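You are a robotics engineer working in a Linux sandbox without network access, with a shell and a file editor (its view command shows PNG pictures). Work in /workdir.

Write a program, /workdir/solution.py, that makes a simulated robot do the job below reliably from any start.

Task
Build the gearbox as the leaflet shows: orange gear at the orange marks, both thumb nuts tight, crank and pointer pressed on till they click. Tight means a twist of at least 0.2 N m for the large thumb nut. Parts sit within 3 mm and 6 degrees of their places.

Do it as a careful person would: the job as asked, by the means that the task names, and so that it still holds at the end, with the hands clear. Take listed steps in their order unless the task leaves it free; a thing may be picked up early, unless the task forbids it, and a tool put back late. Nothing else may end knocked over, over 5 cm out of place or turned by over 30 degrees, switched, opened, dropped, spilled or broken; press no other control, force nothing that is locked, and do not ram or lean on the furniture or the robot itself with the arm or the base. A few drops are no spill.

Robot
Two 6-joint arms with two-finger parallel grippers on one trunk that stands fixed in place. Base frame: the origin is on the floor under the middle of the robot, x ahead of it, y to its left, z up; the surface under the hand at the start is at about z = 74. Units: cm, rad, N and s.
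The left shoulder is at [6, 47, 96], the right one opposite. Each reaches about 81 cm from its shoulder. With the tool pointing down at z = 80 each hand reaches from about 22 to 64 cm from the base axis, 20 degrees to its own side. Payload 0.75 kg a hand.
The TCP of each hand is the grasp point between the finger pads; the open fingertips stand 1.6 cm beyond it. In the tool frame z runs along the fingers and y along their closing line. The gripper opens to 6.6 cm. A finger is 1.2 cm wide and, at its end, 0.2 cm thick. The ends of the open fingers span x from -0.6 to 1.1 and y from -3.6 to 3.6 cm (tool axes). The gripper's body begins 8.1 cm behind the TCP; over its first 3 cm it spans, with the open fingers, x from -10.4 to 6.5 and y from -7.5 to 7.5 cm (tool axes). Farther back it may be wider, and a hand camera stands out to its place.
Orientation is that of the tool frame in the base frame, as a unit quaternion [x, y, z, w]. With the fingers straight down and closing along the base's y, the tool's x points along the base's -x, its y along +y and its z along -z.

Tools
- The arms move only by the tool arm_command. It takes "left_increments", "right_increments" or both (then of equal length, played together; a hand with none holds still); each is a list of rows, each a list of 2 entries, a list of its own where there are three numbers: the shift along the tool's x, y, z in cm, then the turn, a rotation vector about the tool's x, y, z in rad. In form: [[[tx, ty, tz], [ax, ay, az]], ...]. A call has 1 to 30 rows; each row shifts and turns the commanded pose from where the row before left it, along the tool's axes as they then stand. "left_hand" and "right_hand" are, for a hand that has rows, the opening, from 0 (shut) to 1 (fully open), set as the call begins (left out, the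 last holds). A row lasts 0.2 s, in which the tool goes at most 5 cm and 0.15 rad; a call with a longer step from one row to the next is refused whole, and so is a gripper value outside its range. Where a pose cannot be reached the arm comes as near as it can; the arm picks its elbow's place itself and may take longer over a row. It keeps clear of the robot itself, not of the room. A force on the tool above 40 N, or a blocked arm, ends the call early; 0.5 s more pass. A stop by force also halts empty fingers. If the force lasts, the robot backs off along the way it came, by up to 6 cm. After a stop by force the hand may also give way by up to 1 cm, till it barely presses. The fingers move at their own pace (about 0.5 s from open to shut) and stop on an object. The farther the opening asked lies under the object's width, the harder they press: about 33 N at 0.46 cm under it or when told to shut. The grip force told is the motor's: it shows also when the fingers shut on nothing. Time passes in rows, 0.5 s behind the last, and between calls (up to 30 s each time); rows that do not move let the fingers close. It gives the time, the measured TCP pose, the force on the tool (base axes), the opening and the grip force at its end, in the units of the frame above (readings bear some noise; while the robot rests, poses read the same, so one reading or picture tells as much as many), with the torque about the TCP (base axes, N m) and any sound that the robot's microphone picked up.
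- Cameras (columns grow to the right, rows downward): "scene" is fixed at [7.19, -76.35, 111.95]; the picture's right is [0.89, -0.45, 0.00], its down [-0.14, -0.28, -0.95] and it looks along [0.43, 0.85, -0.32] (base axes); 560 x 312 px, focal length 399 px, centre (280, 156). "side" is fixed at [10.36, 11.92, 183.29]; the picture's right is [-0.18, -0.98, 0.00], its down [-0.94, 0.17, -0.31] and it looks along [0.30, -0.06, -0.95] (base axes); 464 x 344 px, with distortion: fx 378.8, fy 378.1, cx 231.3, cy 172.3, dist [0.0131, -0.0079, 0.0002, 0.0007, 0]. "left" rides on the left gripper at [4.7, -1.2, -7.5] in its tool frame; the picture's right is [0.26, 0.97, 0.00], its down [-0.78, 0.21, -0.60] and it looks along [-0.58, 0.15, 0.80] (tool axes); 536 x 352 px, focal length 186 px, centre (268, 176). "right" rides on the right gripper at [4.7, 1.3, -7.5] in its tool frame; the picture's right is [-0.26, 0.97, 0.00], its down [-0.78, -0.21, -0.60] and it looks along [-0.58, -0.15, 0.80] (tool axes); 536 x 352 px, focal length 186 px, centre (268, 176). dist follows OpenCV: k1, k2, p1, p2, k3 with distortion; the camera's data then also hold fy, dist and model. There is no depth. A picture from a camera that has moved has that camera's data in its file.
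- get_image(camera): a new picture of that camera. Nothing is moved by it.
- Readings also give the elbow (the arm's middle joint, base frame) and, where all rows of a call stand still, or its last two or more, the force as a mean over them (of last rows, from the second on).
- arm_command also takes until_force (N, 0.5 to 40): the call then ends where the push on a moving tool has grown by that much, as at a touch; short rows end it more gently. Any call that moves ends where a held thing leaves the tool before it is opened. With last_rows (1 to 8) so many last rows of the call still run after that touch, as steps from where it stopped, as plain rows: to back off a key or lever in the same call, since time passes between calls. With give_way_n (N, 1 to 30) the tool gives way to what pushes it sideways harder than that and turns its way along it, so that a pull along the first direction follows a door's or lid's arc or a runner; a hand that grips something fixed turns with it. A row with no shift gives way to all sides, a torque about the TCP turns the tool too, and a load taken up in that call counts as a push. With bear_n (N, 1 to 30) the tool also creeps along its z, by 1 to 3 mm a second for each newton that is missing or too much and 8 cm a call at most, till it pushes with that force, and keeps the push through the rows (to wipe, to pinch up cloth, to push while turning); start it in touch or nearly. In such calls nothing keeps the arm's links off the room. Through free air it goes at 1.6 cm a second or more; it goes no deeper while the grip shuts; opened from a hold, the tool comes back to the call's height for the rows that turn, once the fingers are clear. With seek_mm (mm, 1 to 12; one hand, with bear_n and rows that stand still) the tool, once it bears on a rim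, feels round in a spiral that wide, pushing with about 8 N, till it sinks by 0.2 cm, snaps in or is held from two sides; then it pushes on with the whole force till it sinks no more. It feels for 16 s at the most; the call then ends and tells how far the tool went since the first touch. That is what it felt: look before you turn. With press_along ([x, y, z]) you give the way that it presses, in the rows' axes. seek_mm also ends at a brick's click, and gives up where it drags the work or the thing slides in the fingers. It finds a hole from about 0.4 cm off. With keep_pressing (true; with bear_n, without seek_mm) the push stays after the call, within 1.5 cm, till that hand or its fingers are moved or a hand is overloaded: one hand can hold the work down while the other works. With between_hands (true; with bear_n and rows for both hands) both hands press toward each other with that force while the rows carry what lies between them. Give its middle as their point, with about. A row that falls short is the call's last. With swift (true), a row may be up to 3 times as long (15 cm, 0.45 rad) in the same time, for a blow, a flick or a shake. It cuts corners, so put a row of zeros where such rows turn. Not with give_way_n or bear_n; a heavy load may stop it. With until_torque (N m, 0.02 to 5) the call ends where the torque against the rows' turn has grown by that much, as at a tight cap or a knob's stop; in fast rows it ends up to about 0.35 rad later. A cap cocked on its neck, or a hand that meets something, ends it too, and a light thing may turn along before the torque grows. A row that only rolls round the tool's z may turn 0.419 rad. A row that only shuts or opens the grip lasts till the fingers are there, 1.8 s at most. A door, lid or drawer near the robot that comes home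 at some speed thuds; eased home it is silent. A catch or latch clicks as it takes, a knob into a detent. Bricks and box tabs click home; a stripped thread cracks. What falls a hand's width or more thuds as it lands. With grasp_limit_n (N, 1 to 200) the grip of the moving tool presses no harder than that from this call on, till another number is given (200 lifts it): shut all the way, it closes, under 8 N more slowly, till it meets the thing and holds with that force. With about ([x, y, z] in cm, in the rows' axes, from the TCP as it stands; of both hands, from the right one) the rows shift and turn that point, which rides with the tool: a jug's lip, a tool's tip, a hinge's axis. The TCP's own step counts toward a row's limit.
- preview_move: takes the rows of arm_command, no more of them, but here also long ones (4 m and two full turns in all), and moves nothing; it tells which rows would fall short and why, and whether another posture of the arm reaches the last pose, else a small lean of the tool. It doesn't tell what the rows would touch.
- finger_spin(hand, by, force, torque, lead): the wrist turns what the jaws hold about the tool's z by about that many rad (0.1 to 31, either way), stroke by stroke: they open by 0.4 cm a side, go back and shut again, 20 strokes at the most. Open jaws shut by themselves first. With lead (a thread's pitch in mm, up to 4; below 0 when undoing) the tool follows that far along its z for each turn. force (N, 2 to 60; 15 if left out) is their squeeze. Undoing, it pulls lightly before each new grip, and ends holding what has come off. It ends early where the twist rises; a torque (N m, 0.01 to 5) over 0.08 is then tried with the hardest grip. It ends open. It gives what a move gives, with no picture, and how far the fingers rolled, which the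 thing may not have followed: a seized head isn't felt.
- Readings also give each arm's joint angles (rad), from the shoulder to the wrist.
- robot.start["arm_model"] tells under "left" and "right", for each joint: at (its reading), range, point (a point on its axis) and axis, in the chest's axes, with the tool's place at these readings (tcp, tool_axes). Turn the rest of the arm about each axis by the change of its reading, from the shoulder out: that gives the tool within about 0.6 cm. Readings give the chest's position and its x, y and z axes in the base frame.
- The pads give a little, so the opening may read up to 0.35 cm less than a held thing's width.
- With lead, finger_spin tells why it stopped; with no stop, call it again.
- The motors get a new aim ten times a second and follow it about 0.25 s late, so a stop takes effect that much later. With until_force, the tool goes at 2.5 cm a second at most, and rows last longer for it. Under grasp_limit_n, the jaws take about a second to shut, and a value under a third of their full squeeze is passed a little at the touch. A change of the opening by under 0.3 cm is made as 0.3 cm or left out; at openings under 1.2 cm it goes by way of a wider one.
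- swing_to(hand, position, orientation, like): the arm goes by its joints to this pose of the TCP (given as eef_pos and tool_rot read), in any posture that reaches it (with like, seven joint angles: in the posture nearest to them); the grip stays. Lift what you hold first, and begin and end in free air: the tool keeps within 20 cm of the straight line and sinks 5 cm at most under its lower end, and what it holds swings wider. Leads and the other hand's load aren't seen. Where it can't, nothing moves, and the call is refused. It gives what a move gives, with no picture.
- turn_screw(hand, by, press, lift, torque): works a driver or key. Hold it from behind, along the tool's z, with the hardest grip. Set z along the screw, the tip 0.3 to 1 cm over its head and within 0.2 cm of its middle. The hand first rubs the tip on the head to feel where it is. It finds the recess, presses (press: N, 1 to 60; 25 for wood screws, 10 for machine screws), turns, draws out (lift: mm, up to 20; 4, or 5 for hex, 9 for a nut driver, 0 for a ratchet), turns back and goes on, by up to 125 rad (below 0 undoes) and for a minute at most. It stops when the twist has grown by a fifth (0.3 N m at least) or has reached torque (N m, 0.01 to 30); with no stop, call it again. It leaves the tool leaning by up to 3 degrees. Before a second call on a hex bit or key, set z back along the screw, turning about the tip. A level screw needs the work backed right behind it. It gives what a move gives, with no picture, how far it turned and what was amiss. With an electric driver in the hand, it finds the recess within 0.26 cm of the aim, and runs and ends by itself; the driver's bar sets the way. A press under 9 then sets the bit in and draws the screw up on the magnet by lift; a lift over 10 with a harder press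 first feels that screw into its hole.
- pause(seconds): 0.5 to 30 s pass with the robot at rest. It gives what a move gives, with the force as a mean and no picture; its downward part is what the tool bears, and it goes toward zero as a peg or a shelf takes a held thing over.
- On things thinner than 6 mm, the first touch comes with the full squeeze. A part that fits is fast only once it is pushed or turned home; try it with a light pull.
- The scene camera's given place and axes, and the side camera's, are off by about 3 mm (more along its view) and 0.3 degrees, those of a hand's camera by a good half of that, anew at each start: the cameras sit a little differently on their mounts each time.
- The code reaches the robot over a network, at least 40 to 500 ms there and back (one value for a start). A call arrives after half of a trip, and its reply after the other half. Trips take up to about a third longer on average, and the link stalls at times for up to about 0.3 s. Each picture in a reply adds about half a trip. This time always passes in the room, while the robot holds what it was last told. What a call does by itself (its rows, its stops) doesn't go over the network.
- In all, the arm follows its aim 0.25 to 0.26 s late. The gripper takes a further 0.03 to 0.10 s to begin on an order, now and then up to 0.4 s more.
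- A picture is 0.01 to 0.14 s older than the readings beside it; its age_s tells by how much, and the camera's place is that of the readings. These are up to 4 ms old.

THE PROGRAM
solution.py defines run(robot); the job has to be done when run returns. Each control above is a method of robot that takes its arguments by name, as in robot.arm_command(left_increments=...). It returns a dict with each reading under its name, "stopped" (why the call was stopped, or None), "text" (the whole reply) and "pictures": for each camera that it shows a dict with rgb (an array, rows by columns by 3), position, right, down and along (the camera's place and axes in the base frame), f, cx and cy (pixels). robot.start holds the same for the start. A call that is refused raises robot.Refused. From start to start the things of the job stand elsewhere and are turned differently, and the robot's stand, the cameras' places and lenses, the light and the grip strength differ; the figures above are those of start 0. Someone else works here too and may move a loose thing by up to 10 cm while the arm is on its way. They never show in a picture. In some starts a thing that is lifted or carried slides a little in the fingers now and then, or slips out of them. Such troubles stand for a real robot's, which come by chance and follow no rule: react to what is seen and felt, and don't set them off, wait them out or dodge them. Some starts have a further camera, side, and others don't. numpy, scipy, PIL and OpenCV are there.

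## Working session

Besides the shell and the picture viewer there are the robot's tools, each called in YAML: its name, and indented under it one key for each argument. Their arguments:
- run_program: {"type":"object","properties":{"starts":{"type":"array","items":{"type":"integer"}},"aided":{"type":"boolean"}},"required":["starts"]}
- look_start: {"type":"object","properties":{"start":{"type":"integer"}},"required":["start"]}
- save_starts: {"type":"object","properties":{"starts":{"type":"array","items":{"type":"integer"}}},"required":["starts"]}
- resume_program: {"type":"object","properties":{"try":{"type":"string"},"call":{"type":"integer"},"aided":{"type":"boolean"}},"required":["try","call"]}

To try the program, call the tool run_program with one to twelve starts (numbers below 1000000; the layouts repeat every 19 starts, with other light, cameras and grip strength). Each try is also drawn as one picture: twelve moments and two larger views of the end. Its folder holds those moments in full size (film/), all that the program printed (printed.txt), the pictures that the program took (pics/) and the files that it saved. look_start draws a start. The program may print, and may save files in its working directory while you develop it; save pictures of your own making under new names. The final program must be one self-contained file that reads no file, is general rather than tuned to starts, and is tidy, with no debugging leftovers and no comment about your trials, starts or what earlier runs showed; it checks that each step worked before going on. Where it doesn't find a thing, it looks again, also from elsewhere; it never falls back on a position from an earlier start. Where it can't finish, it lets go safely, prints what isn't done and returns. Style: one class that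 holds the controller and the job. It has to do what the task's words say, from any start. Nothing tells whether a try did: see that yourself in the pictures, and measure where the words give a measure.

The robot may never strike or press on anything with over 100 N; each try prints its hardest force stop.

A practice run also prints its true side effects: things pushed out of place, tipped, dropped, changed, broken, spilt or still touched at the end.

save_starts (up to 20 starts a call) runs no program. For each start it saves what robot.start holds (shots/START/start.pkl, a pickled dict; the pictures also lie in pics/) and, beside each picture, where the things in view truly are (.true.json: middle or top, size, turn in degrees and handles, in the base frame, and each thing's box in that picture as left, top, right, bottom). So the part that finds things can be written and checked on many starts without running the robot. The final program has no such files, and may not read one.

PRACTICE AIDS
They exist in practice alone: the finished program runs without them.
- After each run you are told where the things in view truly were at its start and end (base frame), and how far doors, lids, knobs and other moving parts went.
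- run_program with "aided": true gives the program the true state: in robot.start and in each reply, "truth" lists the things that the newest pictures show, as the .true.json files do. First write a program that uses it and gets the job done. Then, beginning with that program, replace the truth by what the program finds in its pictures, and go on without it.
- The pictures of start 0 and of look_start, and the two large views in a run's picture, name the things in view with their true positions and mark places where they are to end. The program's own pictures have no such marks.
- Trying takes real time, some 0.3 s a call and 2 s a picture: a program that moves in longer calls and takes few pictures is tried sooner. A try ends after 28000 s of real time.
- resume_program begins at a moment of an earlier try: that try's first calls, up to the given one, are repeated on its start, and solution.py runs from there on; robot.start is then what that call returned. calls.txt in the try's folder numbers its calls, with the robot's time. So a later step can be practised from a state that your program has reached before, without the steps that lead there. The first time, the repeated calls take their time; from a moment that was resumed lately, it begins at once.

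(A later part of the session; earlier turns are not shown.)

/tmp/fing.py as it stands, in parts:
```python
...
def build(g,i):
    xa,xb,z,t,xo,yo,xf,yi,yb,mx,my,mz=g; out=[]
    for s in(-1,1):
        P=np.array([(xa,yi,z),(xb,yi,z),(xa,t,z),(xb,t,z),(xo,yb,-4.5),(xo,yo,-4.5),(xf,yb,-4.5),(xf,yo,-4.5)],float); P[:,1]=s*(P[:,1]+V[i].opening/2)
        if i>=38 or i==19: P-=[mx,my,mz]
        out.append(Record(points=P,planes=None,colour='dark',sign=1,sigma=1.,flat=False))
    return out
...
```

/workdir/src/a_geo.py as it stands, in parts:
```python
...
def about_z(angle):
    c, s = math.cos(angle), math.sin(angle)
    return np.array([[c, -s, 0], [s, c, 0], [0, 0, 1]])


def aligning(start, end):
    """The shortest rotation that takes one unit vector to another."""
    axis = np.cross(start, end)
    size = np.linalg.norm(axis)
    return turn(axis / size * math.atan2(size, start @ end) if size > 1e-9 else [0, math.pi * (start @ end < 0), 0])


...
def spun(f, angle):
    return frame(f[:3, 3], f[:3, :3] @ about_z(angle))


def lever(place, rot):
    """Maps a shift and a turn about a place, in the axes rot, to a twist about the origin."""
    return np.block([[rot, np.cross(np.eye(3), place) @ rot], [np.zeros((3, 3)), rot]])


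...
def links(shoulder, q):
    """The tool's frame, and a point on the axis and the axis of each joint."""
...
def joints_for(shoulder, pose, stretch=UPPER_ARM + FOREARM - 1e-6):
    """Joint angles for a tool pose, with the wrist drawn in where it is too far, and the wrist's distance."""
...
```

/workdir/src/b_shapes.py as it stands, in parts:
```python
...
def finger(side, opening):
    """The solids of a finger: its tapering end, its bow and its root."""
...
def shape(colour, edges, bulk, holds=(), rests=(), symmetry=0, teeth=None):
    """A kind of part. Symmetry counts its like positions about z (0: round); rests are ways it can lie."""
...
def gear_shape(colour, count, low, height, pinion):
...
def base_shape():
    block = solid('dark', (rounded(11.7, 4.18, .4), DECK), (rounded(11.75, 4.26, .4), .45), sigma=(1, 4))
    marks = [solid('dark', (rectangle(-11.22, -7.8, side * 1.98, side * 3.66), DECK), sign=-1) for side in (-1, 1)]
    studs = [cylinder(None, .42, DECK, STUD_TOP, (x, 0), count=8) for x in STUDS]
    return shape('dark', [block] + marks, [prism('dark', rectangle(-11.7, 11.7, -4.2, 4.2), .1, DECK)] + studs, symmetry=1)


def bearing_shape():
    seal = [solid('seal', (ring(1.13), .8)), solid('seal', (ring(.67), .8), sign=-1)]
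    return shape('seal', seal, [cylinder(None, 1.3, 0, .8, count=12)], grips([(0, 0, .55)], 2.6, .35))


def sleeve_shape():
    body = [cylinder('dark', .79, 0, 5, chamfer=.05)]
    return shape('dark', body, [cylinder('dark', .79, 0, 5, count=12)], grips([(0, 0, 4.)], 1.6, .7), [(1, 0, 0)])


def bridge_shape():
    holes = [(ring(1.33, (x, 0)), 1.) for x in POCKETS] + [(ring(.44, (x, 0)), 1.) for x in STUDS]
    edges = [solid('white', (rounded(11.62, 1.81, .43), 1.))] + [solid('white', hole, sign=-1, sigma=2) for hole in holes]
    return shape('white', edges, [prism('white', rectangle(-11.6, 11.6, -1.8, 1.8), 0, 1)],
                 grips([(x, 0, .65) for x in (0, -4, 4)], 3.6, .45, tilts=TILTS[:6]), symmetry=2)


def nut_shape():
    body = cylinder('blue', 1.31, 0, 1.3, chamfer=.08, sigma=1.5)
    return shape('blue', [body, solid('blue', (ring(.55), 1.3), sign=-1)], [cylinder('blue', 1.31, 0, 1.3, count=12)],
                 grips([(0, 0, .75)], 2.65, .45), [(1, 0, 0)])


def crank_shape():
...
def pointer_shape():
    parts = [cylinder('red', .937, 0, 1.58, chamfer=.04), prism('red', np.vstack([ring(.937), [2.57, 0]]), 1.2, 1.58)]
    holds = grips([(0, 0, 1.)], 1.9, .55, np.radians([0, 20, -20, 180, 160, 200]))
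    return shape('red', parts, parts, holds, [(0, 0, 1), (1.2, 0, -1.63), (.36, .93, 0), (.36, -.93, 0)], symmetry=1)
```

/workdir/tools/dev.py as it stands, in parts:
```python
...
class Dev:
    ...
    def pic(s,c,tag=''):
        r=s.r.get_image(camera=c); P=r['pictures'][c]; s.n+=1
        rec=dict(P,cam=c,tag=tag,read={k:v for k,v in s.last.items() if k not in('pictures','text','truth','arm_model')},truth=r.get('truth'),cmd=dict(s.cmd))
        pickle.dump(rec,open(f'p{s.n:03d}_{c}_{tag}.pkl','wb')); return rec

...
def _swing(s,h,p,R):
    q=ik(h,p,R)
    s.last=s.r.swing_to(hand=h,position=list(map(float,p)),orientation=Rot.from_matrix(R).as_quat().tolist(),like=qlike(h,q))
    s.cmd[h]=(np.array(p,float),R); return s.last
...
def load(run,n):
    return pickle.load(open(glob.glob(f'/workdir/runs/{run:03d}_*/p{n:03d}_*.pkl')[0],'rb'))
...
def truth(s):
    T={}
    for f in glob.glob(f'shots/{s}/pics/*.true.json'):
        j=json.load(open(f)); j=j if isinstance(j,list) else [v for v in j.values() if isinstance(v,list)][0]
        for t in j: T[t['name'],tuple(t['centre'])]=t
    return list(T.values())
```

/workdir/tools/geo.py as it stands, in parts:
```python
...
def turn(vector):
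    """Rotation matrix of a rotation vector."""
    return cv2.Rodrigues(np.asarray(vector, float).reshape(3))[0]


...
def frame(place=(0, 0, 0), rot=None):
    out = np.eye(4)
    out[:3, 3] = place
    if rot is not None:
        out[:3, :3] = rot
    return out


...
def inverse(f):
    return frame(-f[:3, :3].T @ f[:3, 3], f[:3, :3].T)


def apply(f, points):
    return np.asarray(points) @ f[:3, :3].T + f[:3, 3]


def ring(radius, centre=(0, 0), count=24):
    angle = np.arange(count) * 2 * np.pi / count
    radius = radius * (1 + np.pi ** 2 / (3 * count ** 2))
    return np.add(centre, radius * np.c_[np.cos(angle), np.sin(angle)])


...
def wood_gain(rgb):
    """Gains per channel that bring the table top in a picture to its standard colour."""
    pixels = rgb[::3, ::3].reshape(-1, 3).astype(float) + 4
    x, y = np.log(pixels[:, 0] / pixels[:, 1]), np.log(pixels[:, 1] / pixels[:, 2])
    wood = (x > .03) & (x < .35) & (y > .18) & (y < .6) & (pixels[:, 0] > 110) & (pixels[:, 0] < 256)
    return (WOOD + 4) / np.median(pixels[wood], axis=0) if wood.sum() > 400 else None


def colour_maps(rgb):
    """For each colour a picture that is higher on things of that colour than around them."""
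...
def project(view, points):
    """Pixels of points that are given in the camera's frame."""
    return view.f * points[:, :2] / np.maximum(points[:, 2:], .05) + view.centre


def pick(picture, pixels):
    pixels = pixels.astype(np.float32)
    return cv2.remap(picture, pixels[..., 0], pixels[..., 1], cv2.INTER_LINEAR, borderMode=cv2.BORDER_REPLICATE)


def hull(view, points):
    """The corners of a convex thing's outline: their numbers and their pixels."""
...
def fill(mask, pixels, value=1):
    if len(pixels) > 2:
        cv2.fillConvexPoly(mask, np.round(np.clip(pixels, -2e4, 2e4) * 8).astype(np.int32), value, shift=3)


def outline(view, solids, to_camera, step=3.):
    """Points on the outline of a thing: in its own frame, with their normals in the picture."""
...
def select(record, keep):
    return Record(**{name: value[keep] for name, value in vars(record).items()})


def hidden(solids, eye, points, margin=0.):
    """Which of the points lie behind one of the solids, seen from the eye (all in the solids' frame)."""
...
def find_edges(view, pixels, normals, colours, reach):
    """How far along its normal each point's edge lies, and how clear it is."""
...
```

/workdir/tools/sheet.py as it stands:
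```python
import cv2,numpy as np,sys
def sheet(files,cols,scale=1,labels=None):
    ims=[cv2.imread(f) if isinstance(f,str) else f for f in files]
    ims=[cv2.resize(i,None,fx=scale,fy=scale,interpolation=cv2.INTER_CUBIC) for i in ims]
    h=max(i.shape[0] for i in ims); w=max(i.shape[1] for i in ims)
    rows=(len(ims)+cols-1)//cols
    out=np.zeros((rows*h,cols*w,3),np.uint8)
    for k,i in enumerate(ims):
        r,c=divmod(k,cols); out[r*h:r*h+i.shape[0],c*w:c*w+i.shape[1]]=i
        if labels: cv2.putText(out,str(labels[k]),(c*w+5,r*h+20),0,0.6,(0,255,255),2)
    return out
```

```bash
cd /workdir; cat > src/c_core.py <<'E'


# ---------------------------------------------------------------- the controller

JOINT_OFFSET = np.array([.015, .012, .014, .04, .022, .05])
JOINT_WANDER = np.array([.002, .002, .003, .006, .005, .006])
FRICTION = np.array([.004, .013, .004, .001, .002, .009])
STILL = [[0., 0., 0.], [0., 0., 0.]]


def tool_for(target, held, like=None):
    """The tool pose that brings a part held so to the target; with like, the part may spin to keep the tool so."""
    if like is None:
        return target @ inverse(held)
    rot = aligning(like @ held[:3, 2], target[:3, 2]) @ like
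    return frame(target[:3, 3] - rot @ held[:3, 3], rot)


class Unfinished(Exception):
    """A step that could not be done."""


class GearboxBuilder:
    """Builds the gearbox with two soft arms.

    One Kalman filter holds the poses of all parts, the errors of the joints and the mounts of the hand cameras.
    Every picture corrects it by the parts' outlines, and every move is aimed with it.
    """

    def __init__(self, robot):
        self.robot = robot
        self.cov = np.zeros((0, 0))
        self.things = []
        self.hands = [self.new_hand(name) for name in ('left', 'right')]
        self.base = self.new_part('base', base_shape())
        bearing, sleeve, nut = bearing_shape(), sleeve_shape(), nut_shape()
        self.bearings = [self.new_part('bearing', bearing) for _ in range(8)]
        self.gears = [self.new_part(f'{colour} gear', gear_shape(colour, *more)) for colour, *more in (
            ('orange', 10, 1.68, 9.3, False), ('blue', 22, 1.74, 7.7, True),
            ('yellow', 22, 2.74, 7.7, True), ('green', 22, 3.74, 9.3, False))]
        self.sleeves = [self.new_part('sleeve', sleeve) for _ in STUDS]
        self.bridge = self.new_part('bridge', bridge_shape())
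        self.nuts = [self.new_part('thumb nut', nut) for _ in STUDS]
        self.pointer = self.new_part('pointer', pointer_shape())
        self.crank = self.new_part('crank', crank_shape())
        self.parts = [thing for thing in self.things if thing.shape]
        self.reply = robot.start

    # ------------------------------------------------------------ what is known

    def new_thing(self, name, sigmas, **more):
        at = slice(len(self.cov), len(self.cov) + len(sigmas))
        self.cov = block_diag(self.cov, np.diag(np.square(sigmas)))
        self.things.append(Record(**{'name': name, 'at': at, 'parent': None, 'pose': None, 'shape': None, **more}))
        return self.things[-1]

    def new_part(self, name, kind):
        return self.new_thing(name, np.zeros(6), shape=kind, fitted=False, support=None)

    def new_hand(self, name):
        start = self.robot.start
        shoulder = np.add(start['arm_model'][name]['point'][1], np.round(start['chest position'], 1))
        hand = self.new_thing(name, np.r_[JOINT_OFFSET, JOINT_WANDER], shoulder=shoulder, error=np.zeros(12), held=None,
                              joints=None, gain=np.ones(3), friction=FRICTION.copy(), bias=np.zeros(6))
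        self.read(hand, start)
        hand.command = links(shoulder, hand.joints)[0]
        picture = start['pictures'][name]
        axes = Rotation.from_matrix(np.array([picture[key] for key in ('right', 'down', 'along')]).T).as_matrix()
        hand.camera = self.new_thing('camera', [.15, .15, .2, .004, .004, .004], parent=hand,
                                     pose=inverse(hand.command) @ frame(picture['position'], axes))
        return hand

    def read(self, hand, reply):
        """Takes over a hand's readings; the joints' passing errors fade as the arm moves on."""
        pose = frame(reply[f'{hand.name}_eef_pos'], Rotation.from_quat(reply[f'{hand.name}_tool_rot']).as_matrix())
        joints = joints_for(hand.shoulder, pose)[0]
        if hand.joints is not None:
            kept = math.exp(-np.linalg.norm(joints - hand.joints))
            at = slice(hand.at.start + 6, hand.at.stop)
            hand.error[6:] *= kept
            self.cov[at] *= kept
            self.cov[:, at] *= kept
            self.cov[at, at] += np.diag(JOINT_WANDER ** 2 * (1 - kept ** 2))
        hand.joints, hand.opening = joints, reply[f'{hand.name}_opening']
        hand.force = np.array(reply.get(f'{hand.name}_mean force', reply[f'{hand.name}_wrist_force']))

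    def pose_of(self, thing):
        if hasattr(thing, 'joints'):
            return links(thing.shoulder, thing.joints + thing.error[:6] + thing.error[6:])[0]
        return thing.pose if thing.parent is None else self.pose_of(thing.parent) @ thing.pose

    def jacobian(self, thing):
        """The twist of a thing about the origin for a change of each number in the filter."""
        if thing is None:
            return np.zeros((6, len(self.cov)))
        out = self.jacobian(thing.parent)
        if hasattr(thing, 'joints'):
            _, points, axes = links(thing.shoulder, thing.joints)
            out[:, thing.at] = np.tile(np.c_[np.cross(points, axes), axes].T, 2)
        else:
            axes = np.eye(3) if thing.parent is None else self.pose_of(thing.parent)[:3, :3]
            out[:, thing.at] = lever(self.pose_of(thing)[:3, 3], axes)
        return out

    def change(self, step):
        for thing in self.things:
            part = step[thing.at]
            if hasattr(thing, 'joints'):
                thing.error += part
            elif thing.pose is not None and part.any():
                thing.pose = frame(thing.pose[:3, 3] + part[:3], turn(part[3:]) @ thing.pose[:3, :3])

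    def loosen(self, thing, sigmas):
        """Allows for a thing having shifted and turned by about so much, in its parent's axes."""
        self.cov[thing.at, thing.at] += np.diag(np.square(sigmas))

    def assume(self, thing, pose, sigmas, parent=None):
        """Forgets what was known of a thing and takes it to be at a pose in its parent's frame."""
        thing.pose, thing.parent = pose, parent
        self.cov[thing.at] = self.cov[:, thing.at] = 0
        self.loosen(thing, sigmas)

    def attach(self, thing, parent, sigmas):
        """From now on the thing rides with this parent."""
        pose = self.pose_of(thing)
        carrier = np.eye(4) if parent is None else self.pose_of(parent)
        rows = np.linalg.solve(lever(pose[:3, 3], carrier[:3, :3]), self.jacobian(thing) - self.jacobian(parent))
        self.cov[thing.at] = rows @ self.cov
        self.cov[:, thing.at] = self.cov @ rows.T
        thing.pose, thing.parent = inverse(carrier) @ pose, parent
        self.loosen(thing, sigmas)

    # ------------------------------------------------------------ seeing

    def photograph(self, hand):
        picture = self.robot.get_image(camera=hand.name)['pictures'][hand.name]
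        rgb = picture['rgb'][:int(picture['cy'] + .4 * picture['f'])]
        gain = wood_gain(rgb)
        if gain is not None:
            hand.gain = gain
        view = Record(hand=hand, f=picture['f'], centre=np.array([picture['cx'], picture['cy']]) - .5,
                      rgb=(rgb * hand.gain).astype(np.float32))
        view.maps = colour_maps(view.rgb)
        covered = np.zeros(rgb.shape[:2], np.uint8)
        for part in finger(-1, hand.opening) + finger(1, hand.opening):
            fill(covered, hull(view, apply(inverse(hand.camera.pose), part.points))[1])
        view.free = 255 - cv2.dilate(covered, np.ones((7, 7), np.uint8))
        return view

    def in_view(self, view, farthest=45.):
        to_camera = inverse(self.pose_of(view.hand.camera))
        found = []
        for part in self.parts:
            if part.pose is not None:
                centre = apply(to_camera @ self.pose_of(part), part.shape.centre)
                if -part.shape.radius < centre[2] and np.linalg.norm(centre) < farthest + part.shape.radius:
                    pixels = project(view, apply(to_camera @ self.pose_of(part), part.shape.points))
                    if (pixels.max(0) > 0).all() and (pixels.min(0) < view.free.shape[::-1]).all():
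                        found.append(part)
        return found

    def visible_outline(self, view, thing, others):
        camera, pose = self.pose_of(view.hand.camera), self.pose_of(thing)
        samples = outline(view, thing.shape.edges, inverse(camera) @ pose)
        points, eye = apply(pose, samples.points), camera[:3, 3]
        rays = (points - eye) / np.linalg.norm(points - eye, axis=1)[:, None]
        keep = np.ones(len(points), bool)
        for other in others:
            to_other = inverse(self.pose_of(other))
            toward = apply(inverse(to_other), other.shape.centre) - eye
            near = toward @ toward - (rays @ toward) ** 2 < (other.shape.radius + .3) ** 2
            solids = [part for part in other.shape.bulk if other is not thing or part.colour is None]
            if near.any() and (other is not thing or thing is self.base):
                keep[near] &= ~hidden(solids, apply(to_other, eye), apply(to_other, points[near]), .12)
        return select(samples, keep)

    def match_teeth(self, view, gear):
        """Spins a gear's model so that its teeth lie where the picture has them."""
        teeth = gear.shape.teeth
        angles = np.arange(8 * teeth.count) * np.pi / (4 * teeth.count)
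        points = np.c_[ring(teeth.radius, count=len(angles)), np.full(len(angles), teeth.level)]
        pixels = project(view, apply(inverse(self.pose_of(view.hand.camera)) @ self.pose_of(gear), points))[None]
        free = (pick(view.free, pixels)[0] > 200) & (pixels[0] > 0).all(1)
        level = pick(view.maps[gear.shape.colour], pixels)[0]
        level = (level - sum(np.roll(level, k) for k in range(-4, 4)) / 8) * free
        wave = level @ np.exp(1j * teeth.count * angles)
        if abs(wave) > 2:
            gear.pose = spun(gear.pose, np.angle(wave) / teeth.count)
            axis = gear.pose[:3, 2]
            self.cov[gear.at, gear.at][3:, 3:] += np.outer(axis, axis) * (.5 / teeth.count) ** 2

    def edge_rows(self, view, thing, samples, share):
        """How far the picture's edges lie from a thing's outline, and how a twist of the thing moves that."""
        camera = self.pose_of(view.hand.camera)
        points = apply(self.pose_of(thing), samples.points)
        seen = apply(inverse(camera), points)
        slope = np.c_[samples.normals, -(samples.normals * seen[:, :2]).sum(1) / seen[:, 2]]
        slope = view.f / seen[:, 2:] * slope @ camera[:3, :3].T
        rows = np.c_[slope, np.cross(points, slope)]
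        relative = self.jacobian(thing) - self.jacobian(view.hand.camera)
        spread = np.sqrt(np.maximum(((rows @ (relative @ self.cov @ relative.T)) * rows).sum(1), 0))
        reach = int(np.clip(2.5 * share * np.percentile(spread, 80), 3, 24))
        found, clear = find_edges(view, project(view, seen), samples.normals, samples.colours, reach)
        return Record(rows=rows, relative=relative, found=found, clear=clear > .14, sigmas=samples.sigmas, reach=reach)

    def correct(self, view, things):
        """Fits the things' outlines to the picture; each thing's support tells how much of its outline was found."""
        others, total, samples, gain = self.in_view(view), np.zeros(len(self.cov)), {}, None
        for thing in things:
            thing.support = None
        for stage, share in enumerate((1, .5, .25, .1, 0)):
            fits = []
            for thing in things:
                if stage in (0, 2):
                    if thing.shape.teeth:
                        self.match_teeth(view, thing)
                    samples[id(thing)] = self.visible_outline(view, thing, others)
                if len(samples[id(thing)].points) >= 14:
                    fit = self.edge_rows(view, thing, samples[id(thing)], share)
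                    if stage >= 3:
                        thing.support = np.mean(fit.clear & (np.abs(fit.found) < 1.2 + .3 * fit.sigmas))
                    if stage < 3 or thing.support > .4:
                        fits.append(fit)
            step, gain = self.solve(fits, total)
            self.change(step)
            total += step
        if gain is not None:
            self.cov -= gain @ self.cov
            self.cov = (self.cov + self.cov.T) / 2

    def solve(self, fits, total):
        """One robust step of the filter, given how far it has gone from its prior, and the filter's gain."""
        if not fits:
            return -total, None
        relative = np.vstack([fit.relative for fit in fits])
        spread = self.cov @ relative.T
        step = np.zeros(len(total))
        for _ in range(3):
            weights, pulls = [], []
            for fit in fits:
                scale = fit.sigmas * max(.6, fit.reach / 4)
                miss = (fit.found - fit.rows @ (fit.relative @ step)) / scale
                weight = fit.clear / scale ** 2 / (1 + miss ** 2) / max(1, len(scale) / 30)
                swell = fit.rows.T @ weight / (weight.sum() + 1 / .25 ** 2)
                weights.append(fit.rows.T @ (fit.rows * weight[:, None]) - np.outer(swell, fit.rows.T @ weight))
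                pulls.append(fit.rows.T @ (weight * fit.found) - swell * (weight @ fit.found))
            weight = block_diag(*weights)
            blend = spread @ np.linalg.inv(np.eye(len(weight)) + weight @ relative @ spread)
            step = blend @ (np.concatenate(pulls) + weight @ relative @ total) - total
        return step, blend @ weight @ relative

    def fit_mount(self, view):
        """Finds from the fingertips in the picture how the camera sits on the hand."""
        hand = view.hand
        tips = Record(parent=hand, pose=np.eye(4), at=slice(0, 0))
        total, free = np.zeros(len(self.cov)), view.free
        view.free = np.full_like(free, 255)
        for share in (1.3, .7, .4, .2, 0):
            samples = outline(view, [finger(side, hand.opening)[0] for side in (-1, 1)], inverse(hand.camera.pose))
            step, gain = self.solve([self.edge_rows(view, tips, select(samples, samples.points[:, 2] > -.8), share)], total)
            self.change(step)
            total += step
        self.cov -= gain @ self.cov
        view.free = free

    def look(self, hand):
        view = self.photograph(hand)
        self.cov[hand.at, hand.at][6:, 6:] += np.diag(np.square(.25 * JOINT_WANDER))
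        self.correct(view, self.in_view(view, 32.))
        return view
E
python - <<'E'
s=open('/workdir/src/c_core.py').read()
s=s.replace("""        if hasattr(thing, 'joints'):
            _, points, axes = links(thing.shoulder, thing.joints)
            out[:, thing.at] = np.tile(np.c_[np.cross(points, axes), axes].T, 2)
        else:
""","""        if hasattr(thing, 'joints'):
            _, points, axes = links(thing.shoulder, thing.joints + thing.error[:6] + thing.error[6:])
            out[:, thing.at] = np.tile(np.c_[np.cross(points, axes), axes].T, 2)
        elif thing.at is not None:
""").replace("at=slice(0, 0))","at=None)")
open('/workdir/src/c_core.py','w').write(s)
E
cat > tools/build.py <<'E'
import glob,sys
def source(): return ''.join(open(f).read() for f in sorted(glob.glob('/workdir/src/[a-z]_*.py')))
def module():
    import types
    m=types.ModuleType('gb'); sys.modules['gb']=m; s=source(); open('/tmp/gb.py','w').write(s); exec(compile(s,'/tmp/gb.py','exec'),m.__dict__); return m
E
cat > tools/off.py <<'E'
import sys,time,pickle,glob; sys.path.insert(0,'/workdir/tools')
import build; gb=build.module(); from gb import *
from sheet import sheet
import dev
np.set_printoptions(precision=3,suppress=True,linewidth=200)
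def tpose(t,shape):
    z=t['foot_top_z'][0]; return frame([*t['centre'][:2],z],about_z(np.radians(t['yaw'])))
def groups(b): return {'gearbox base':[b.base],'red-sealed bearing':b.bearings,'pillar sleeve':b.sleeves,'bearing bridge':[b.bridge],**{g.name+' shaft':[g] for g in b.gears}}
def from_truth(b,T,sig=(.3,.3,.05,.005,.005,.03)):
    for name,L in groups(b).items():
        for th,t in zip(L,[t for t in T if t['name']==name]):
            if t['tilt']<5: b.assume(th,tpose(t,th.shape),sig if th is not b.base else (.05,.05,.01,.001,.001,.006))
def overlay(b,view,things=None,scale=2,crop=None):
    im=cv2.resize((255*np.clip(view.rgb[...,::-1]/255,0,1)**.8).astype(np.uint8),None,fx=scale,fy=scale,interpolation=cv2.INTER_CUBIC)
    seen=b.in_view(view); tc=inverse(b.pose_of(view.hand.camera))
    for t in things or seen:
        s=b.visible_outline(view,t,seen)
        if not len(s.points): continue
        px=project(view,apply(tc@b.pose_of(t),s.points)); col=(255,255,0) if t.support is None else (0,255,0) if t.support>.6 else (0,0,255)
        if 'green' in t.name and col[0]==col[2]==0: col=(255,0,255)
        for p in px: cv2.circle(im,tuple(np.round((p+.5)*scale*8-4).astype(int)),5,col,-1,cv2.LINE_AA,3)
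    return im if crop is None else im[crop[1]*scale:crop[3]*scale,crop[0]*scale:crop[2]*scale]
class Fake:
    def __init__(s,start): s.start=start
    def get_image(s,camera): return {'pictures':{camera:s.pic}}
E
cat > /tmp/t.py <<'E'
import sys; sys.path.insert(0,'/workdir/tools')
from off import *
ims=[]
for s in (9,0,3,12):
    t0=time.time(); R=Fake(pickle.load(open(f'shots/{s}/start.pkl','rb'))); b=GearboxBuilder(R); t1=time.time()
    from_truth(b,dev.truth(s))
    for h in b.hands:
        R.pic=R.start['pictures'][h.name]; b.fit_mount(b.photograph(h))
    E=[]
    for i,f in enumerate(sorted(glob.glob(f'runs/006_start{s}/p0*'))):
        r=pickle.load(open(f,'rb')); h=b.hands[r['cam']=='right']; b.read(h,r['read']); R.pic=r
        th=b.base if i<22 else b.bearings[0]
        p0=inverse(b.pose_of(h))@b.pose_of(th); v=b.look(h); p1=inverse(b.pose_of(h))@b.pose_of(th); E.append((p1-p0)[:3,3])
        if s==12 and i%4==0: ims.append(overlay(b,v))
        if s==0: print(i,E[-1],[(t.name[:6],round(t.support,2)) for t in b.in_view(v,32) if t.support is not None and (t.support<.7 or t is b.base)])
    print(s,'init',round(t1-t0,2),'per look',round((time.time()-t1)/32,2),'innov rms',np.sqrt(np.mean(np.square(E[3:14]+E[17:]),0)))
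    for h in b.hands: print('  ',(h.error[:6]*1e3).round(0),h.camera.pose[:3,3])
cv2.imwrite('view/a.png',sheet(ims,2,.85))
E
python /tmp/t.py 2>&1 | sed 's/np.float64//g'
```

```text
9 init 0.15 per look 0.04 innov rms [0.075 0.079 0.071]
   [ 13.   7. -15. -26.  23. -49.] [ 4.794 -1.236 -7.514]
   [ -4.   5.  -8.  -4.  20. -99.] [ 4.642  1.455 -7.484]
0 [ 0.799 -0.819  0.626] [('base', (0.97))]
1 [0.325 0.015 0.089] [('base', (0.97))]
2 [0.095 0.037 0.008] [('base', (1.0))]
3 [ 0.145  0.152 -0.009] [('base', (0.98))]
4 [-0.001  0.052  0.046] [('base', (1.0))]
5 [-0.139  0.046  0.065] [('base', (1.0))]
6 [ 0.002 -0.005 -0.028] [('base', (0.85)), ('orange', (0.55))]
7 [-0.032  0.121  0.107] [('base', (0.99))]
8 [-0.026 -0.039 -0.008] [('base', (1.0))]
9 [-0.132  0.082  0.065] [('base', (1.0)), ('bridge', (0.22))]
10 [-0.039  0.098  0.02 ] [('base', (1.0))]
11 [-0.034  0.019  0.024] [('base', (1.0))]
12 [ 0.038  0.061 -0.008] [('base', (0.95))]
13 [-0.011 -0.068 -0.03 ] [('base', (0.93))]
14 [ 0.314 -0.05   0.123] [('base', (0.95))]
15 [-0.102  0.009  0.154] [('base', (1.0))]
16 [-0.09   0.01   0.018] [('base', (0.97))]
17 [-0.129 -0.019  0.008] [('base', (0.99))]
18 [-0.009  0.044 -0.018] [('base', (0.99))]
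19 [ 0.048  0.025 -0.022] [('base', (0.97))]
20 [0.082 0.158 0.053] [('base', (0.99))]
21 [-0.039 -0.032 -0.041] [('base', (0.99))]
22 [ 0.08  -0.048  0.125] [('base', (1.0))]
23 [0.034 0.188 0.096] [('base', (0.9))]
24 [ 0.006 -0.022  0.024] [('base', (1.0))]
25 [0.058 0.005 0.038] [('base', (0.93))]
26 [-0.036  0.237  0.16 ] []
27 [ 0.112 -0.017  0.043] [('base', (0.94))]
28 [-0.025  0.045  0.018] [('base', (0.84))]
29 [0.074 0.115 0.068] []
30 [-0.005  0.007 -0.002] [('base', (0.97))]
31 [0.021 0.034 0.009] []
0 init 0.16 per look 0.04 innov rms [0.069 0.09  0.059]
   [ 17.  -8.   3. -43.   3. -25.] [ 4.728 -1.191 -7.618]
   [-6. -4.  5. 17. -3. -2.] [ 4.851  1.25  -8.018]
3 init 0.14 per look 0.04 innov rms [0.067 0.081 0.035]
   [-8.  3. -8. 34. 12. 36.] [ 4.657 -1.316 -7.438]
   [-11.  -5.   5.  26.   2. -13.] [ 4.581  1.25  -7.403]
12 init 0.14 per look 0.06 innov rms [0.055 0.041 0.038]
   [ 10.   4. -14. -16.  33.  19.] [ 4.866 -1.3   -7.554]
   [ 28.   1.  -3. -74.  -5. -38.] [ 4.741  1.329 -7.725]
```

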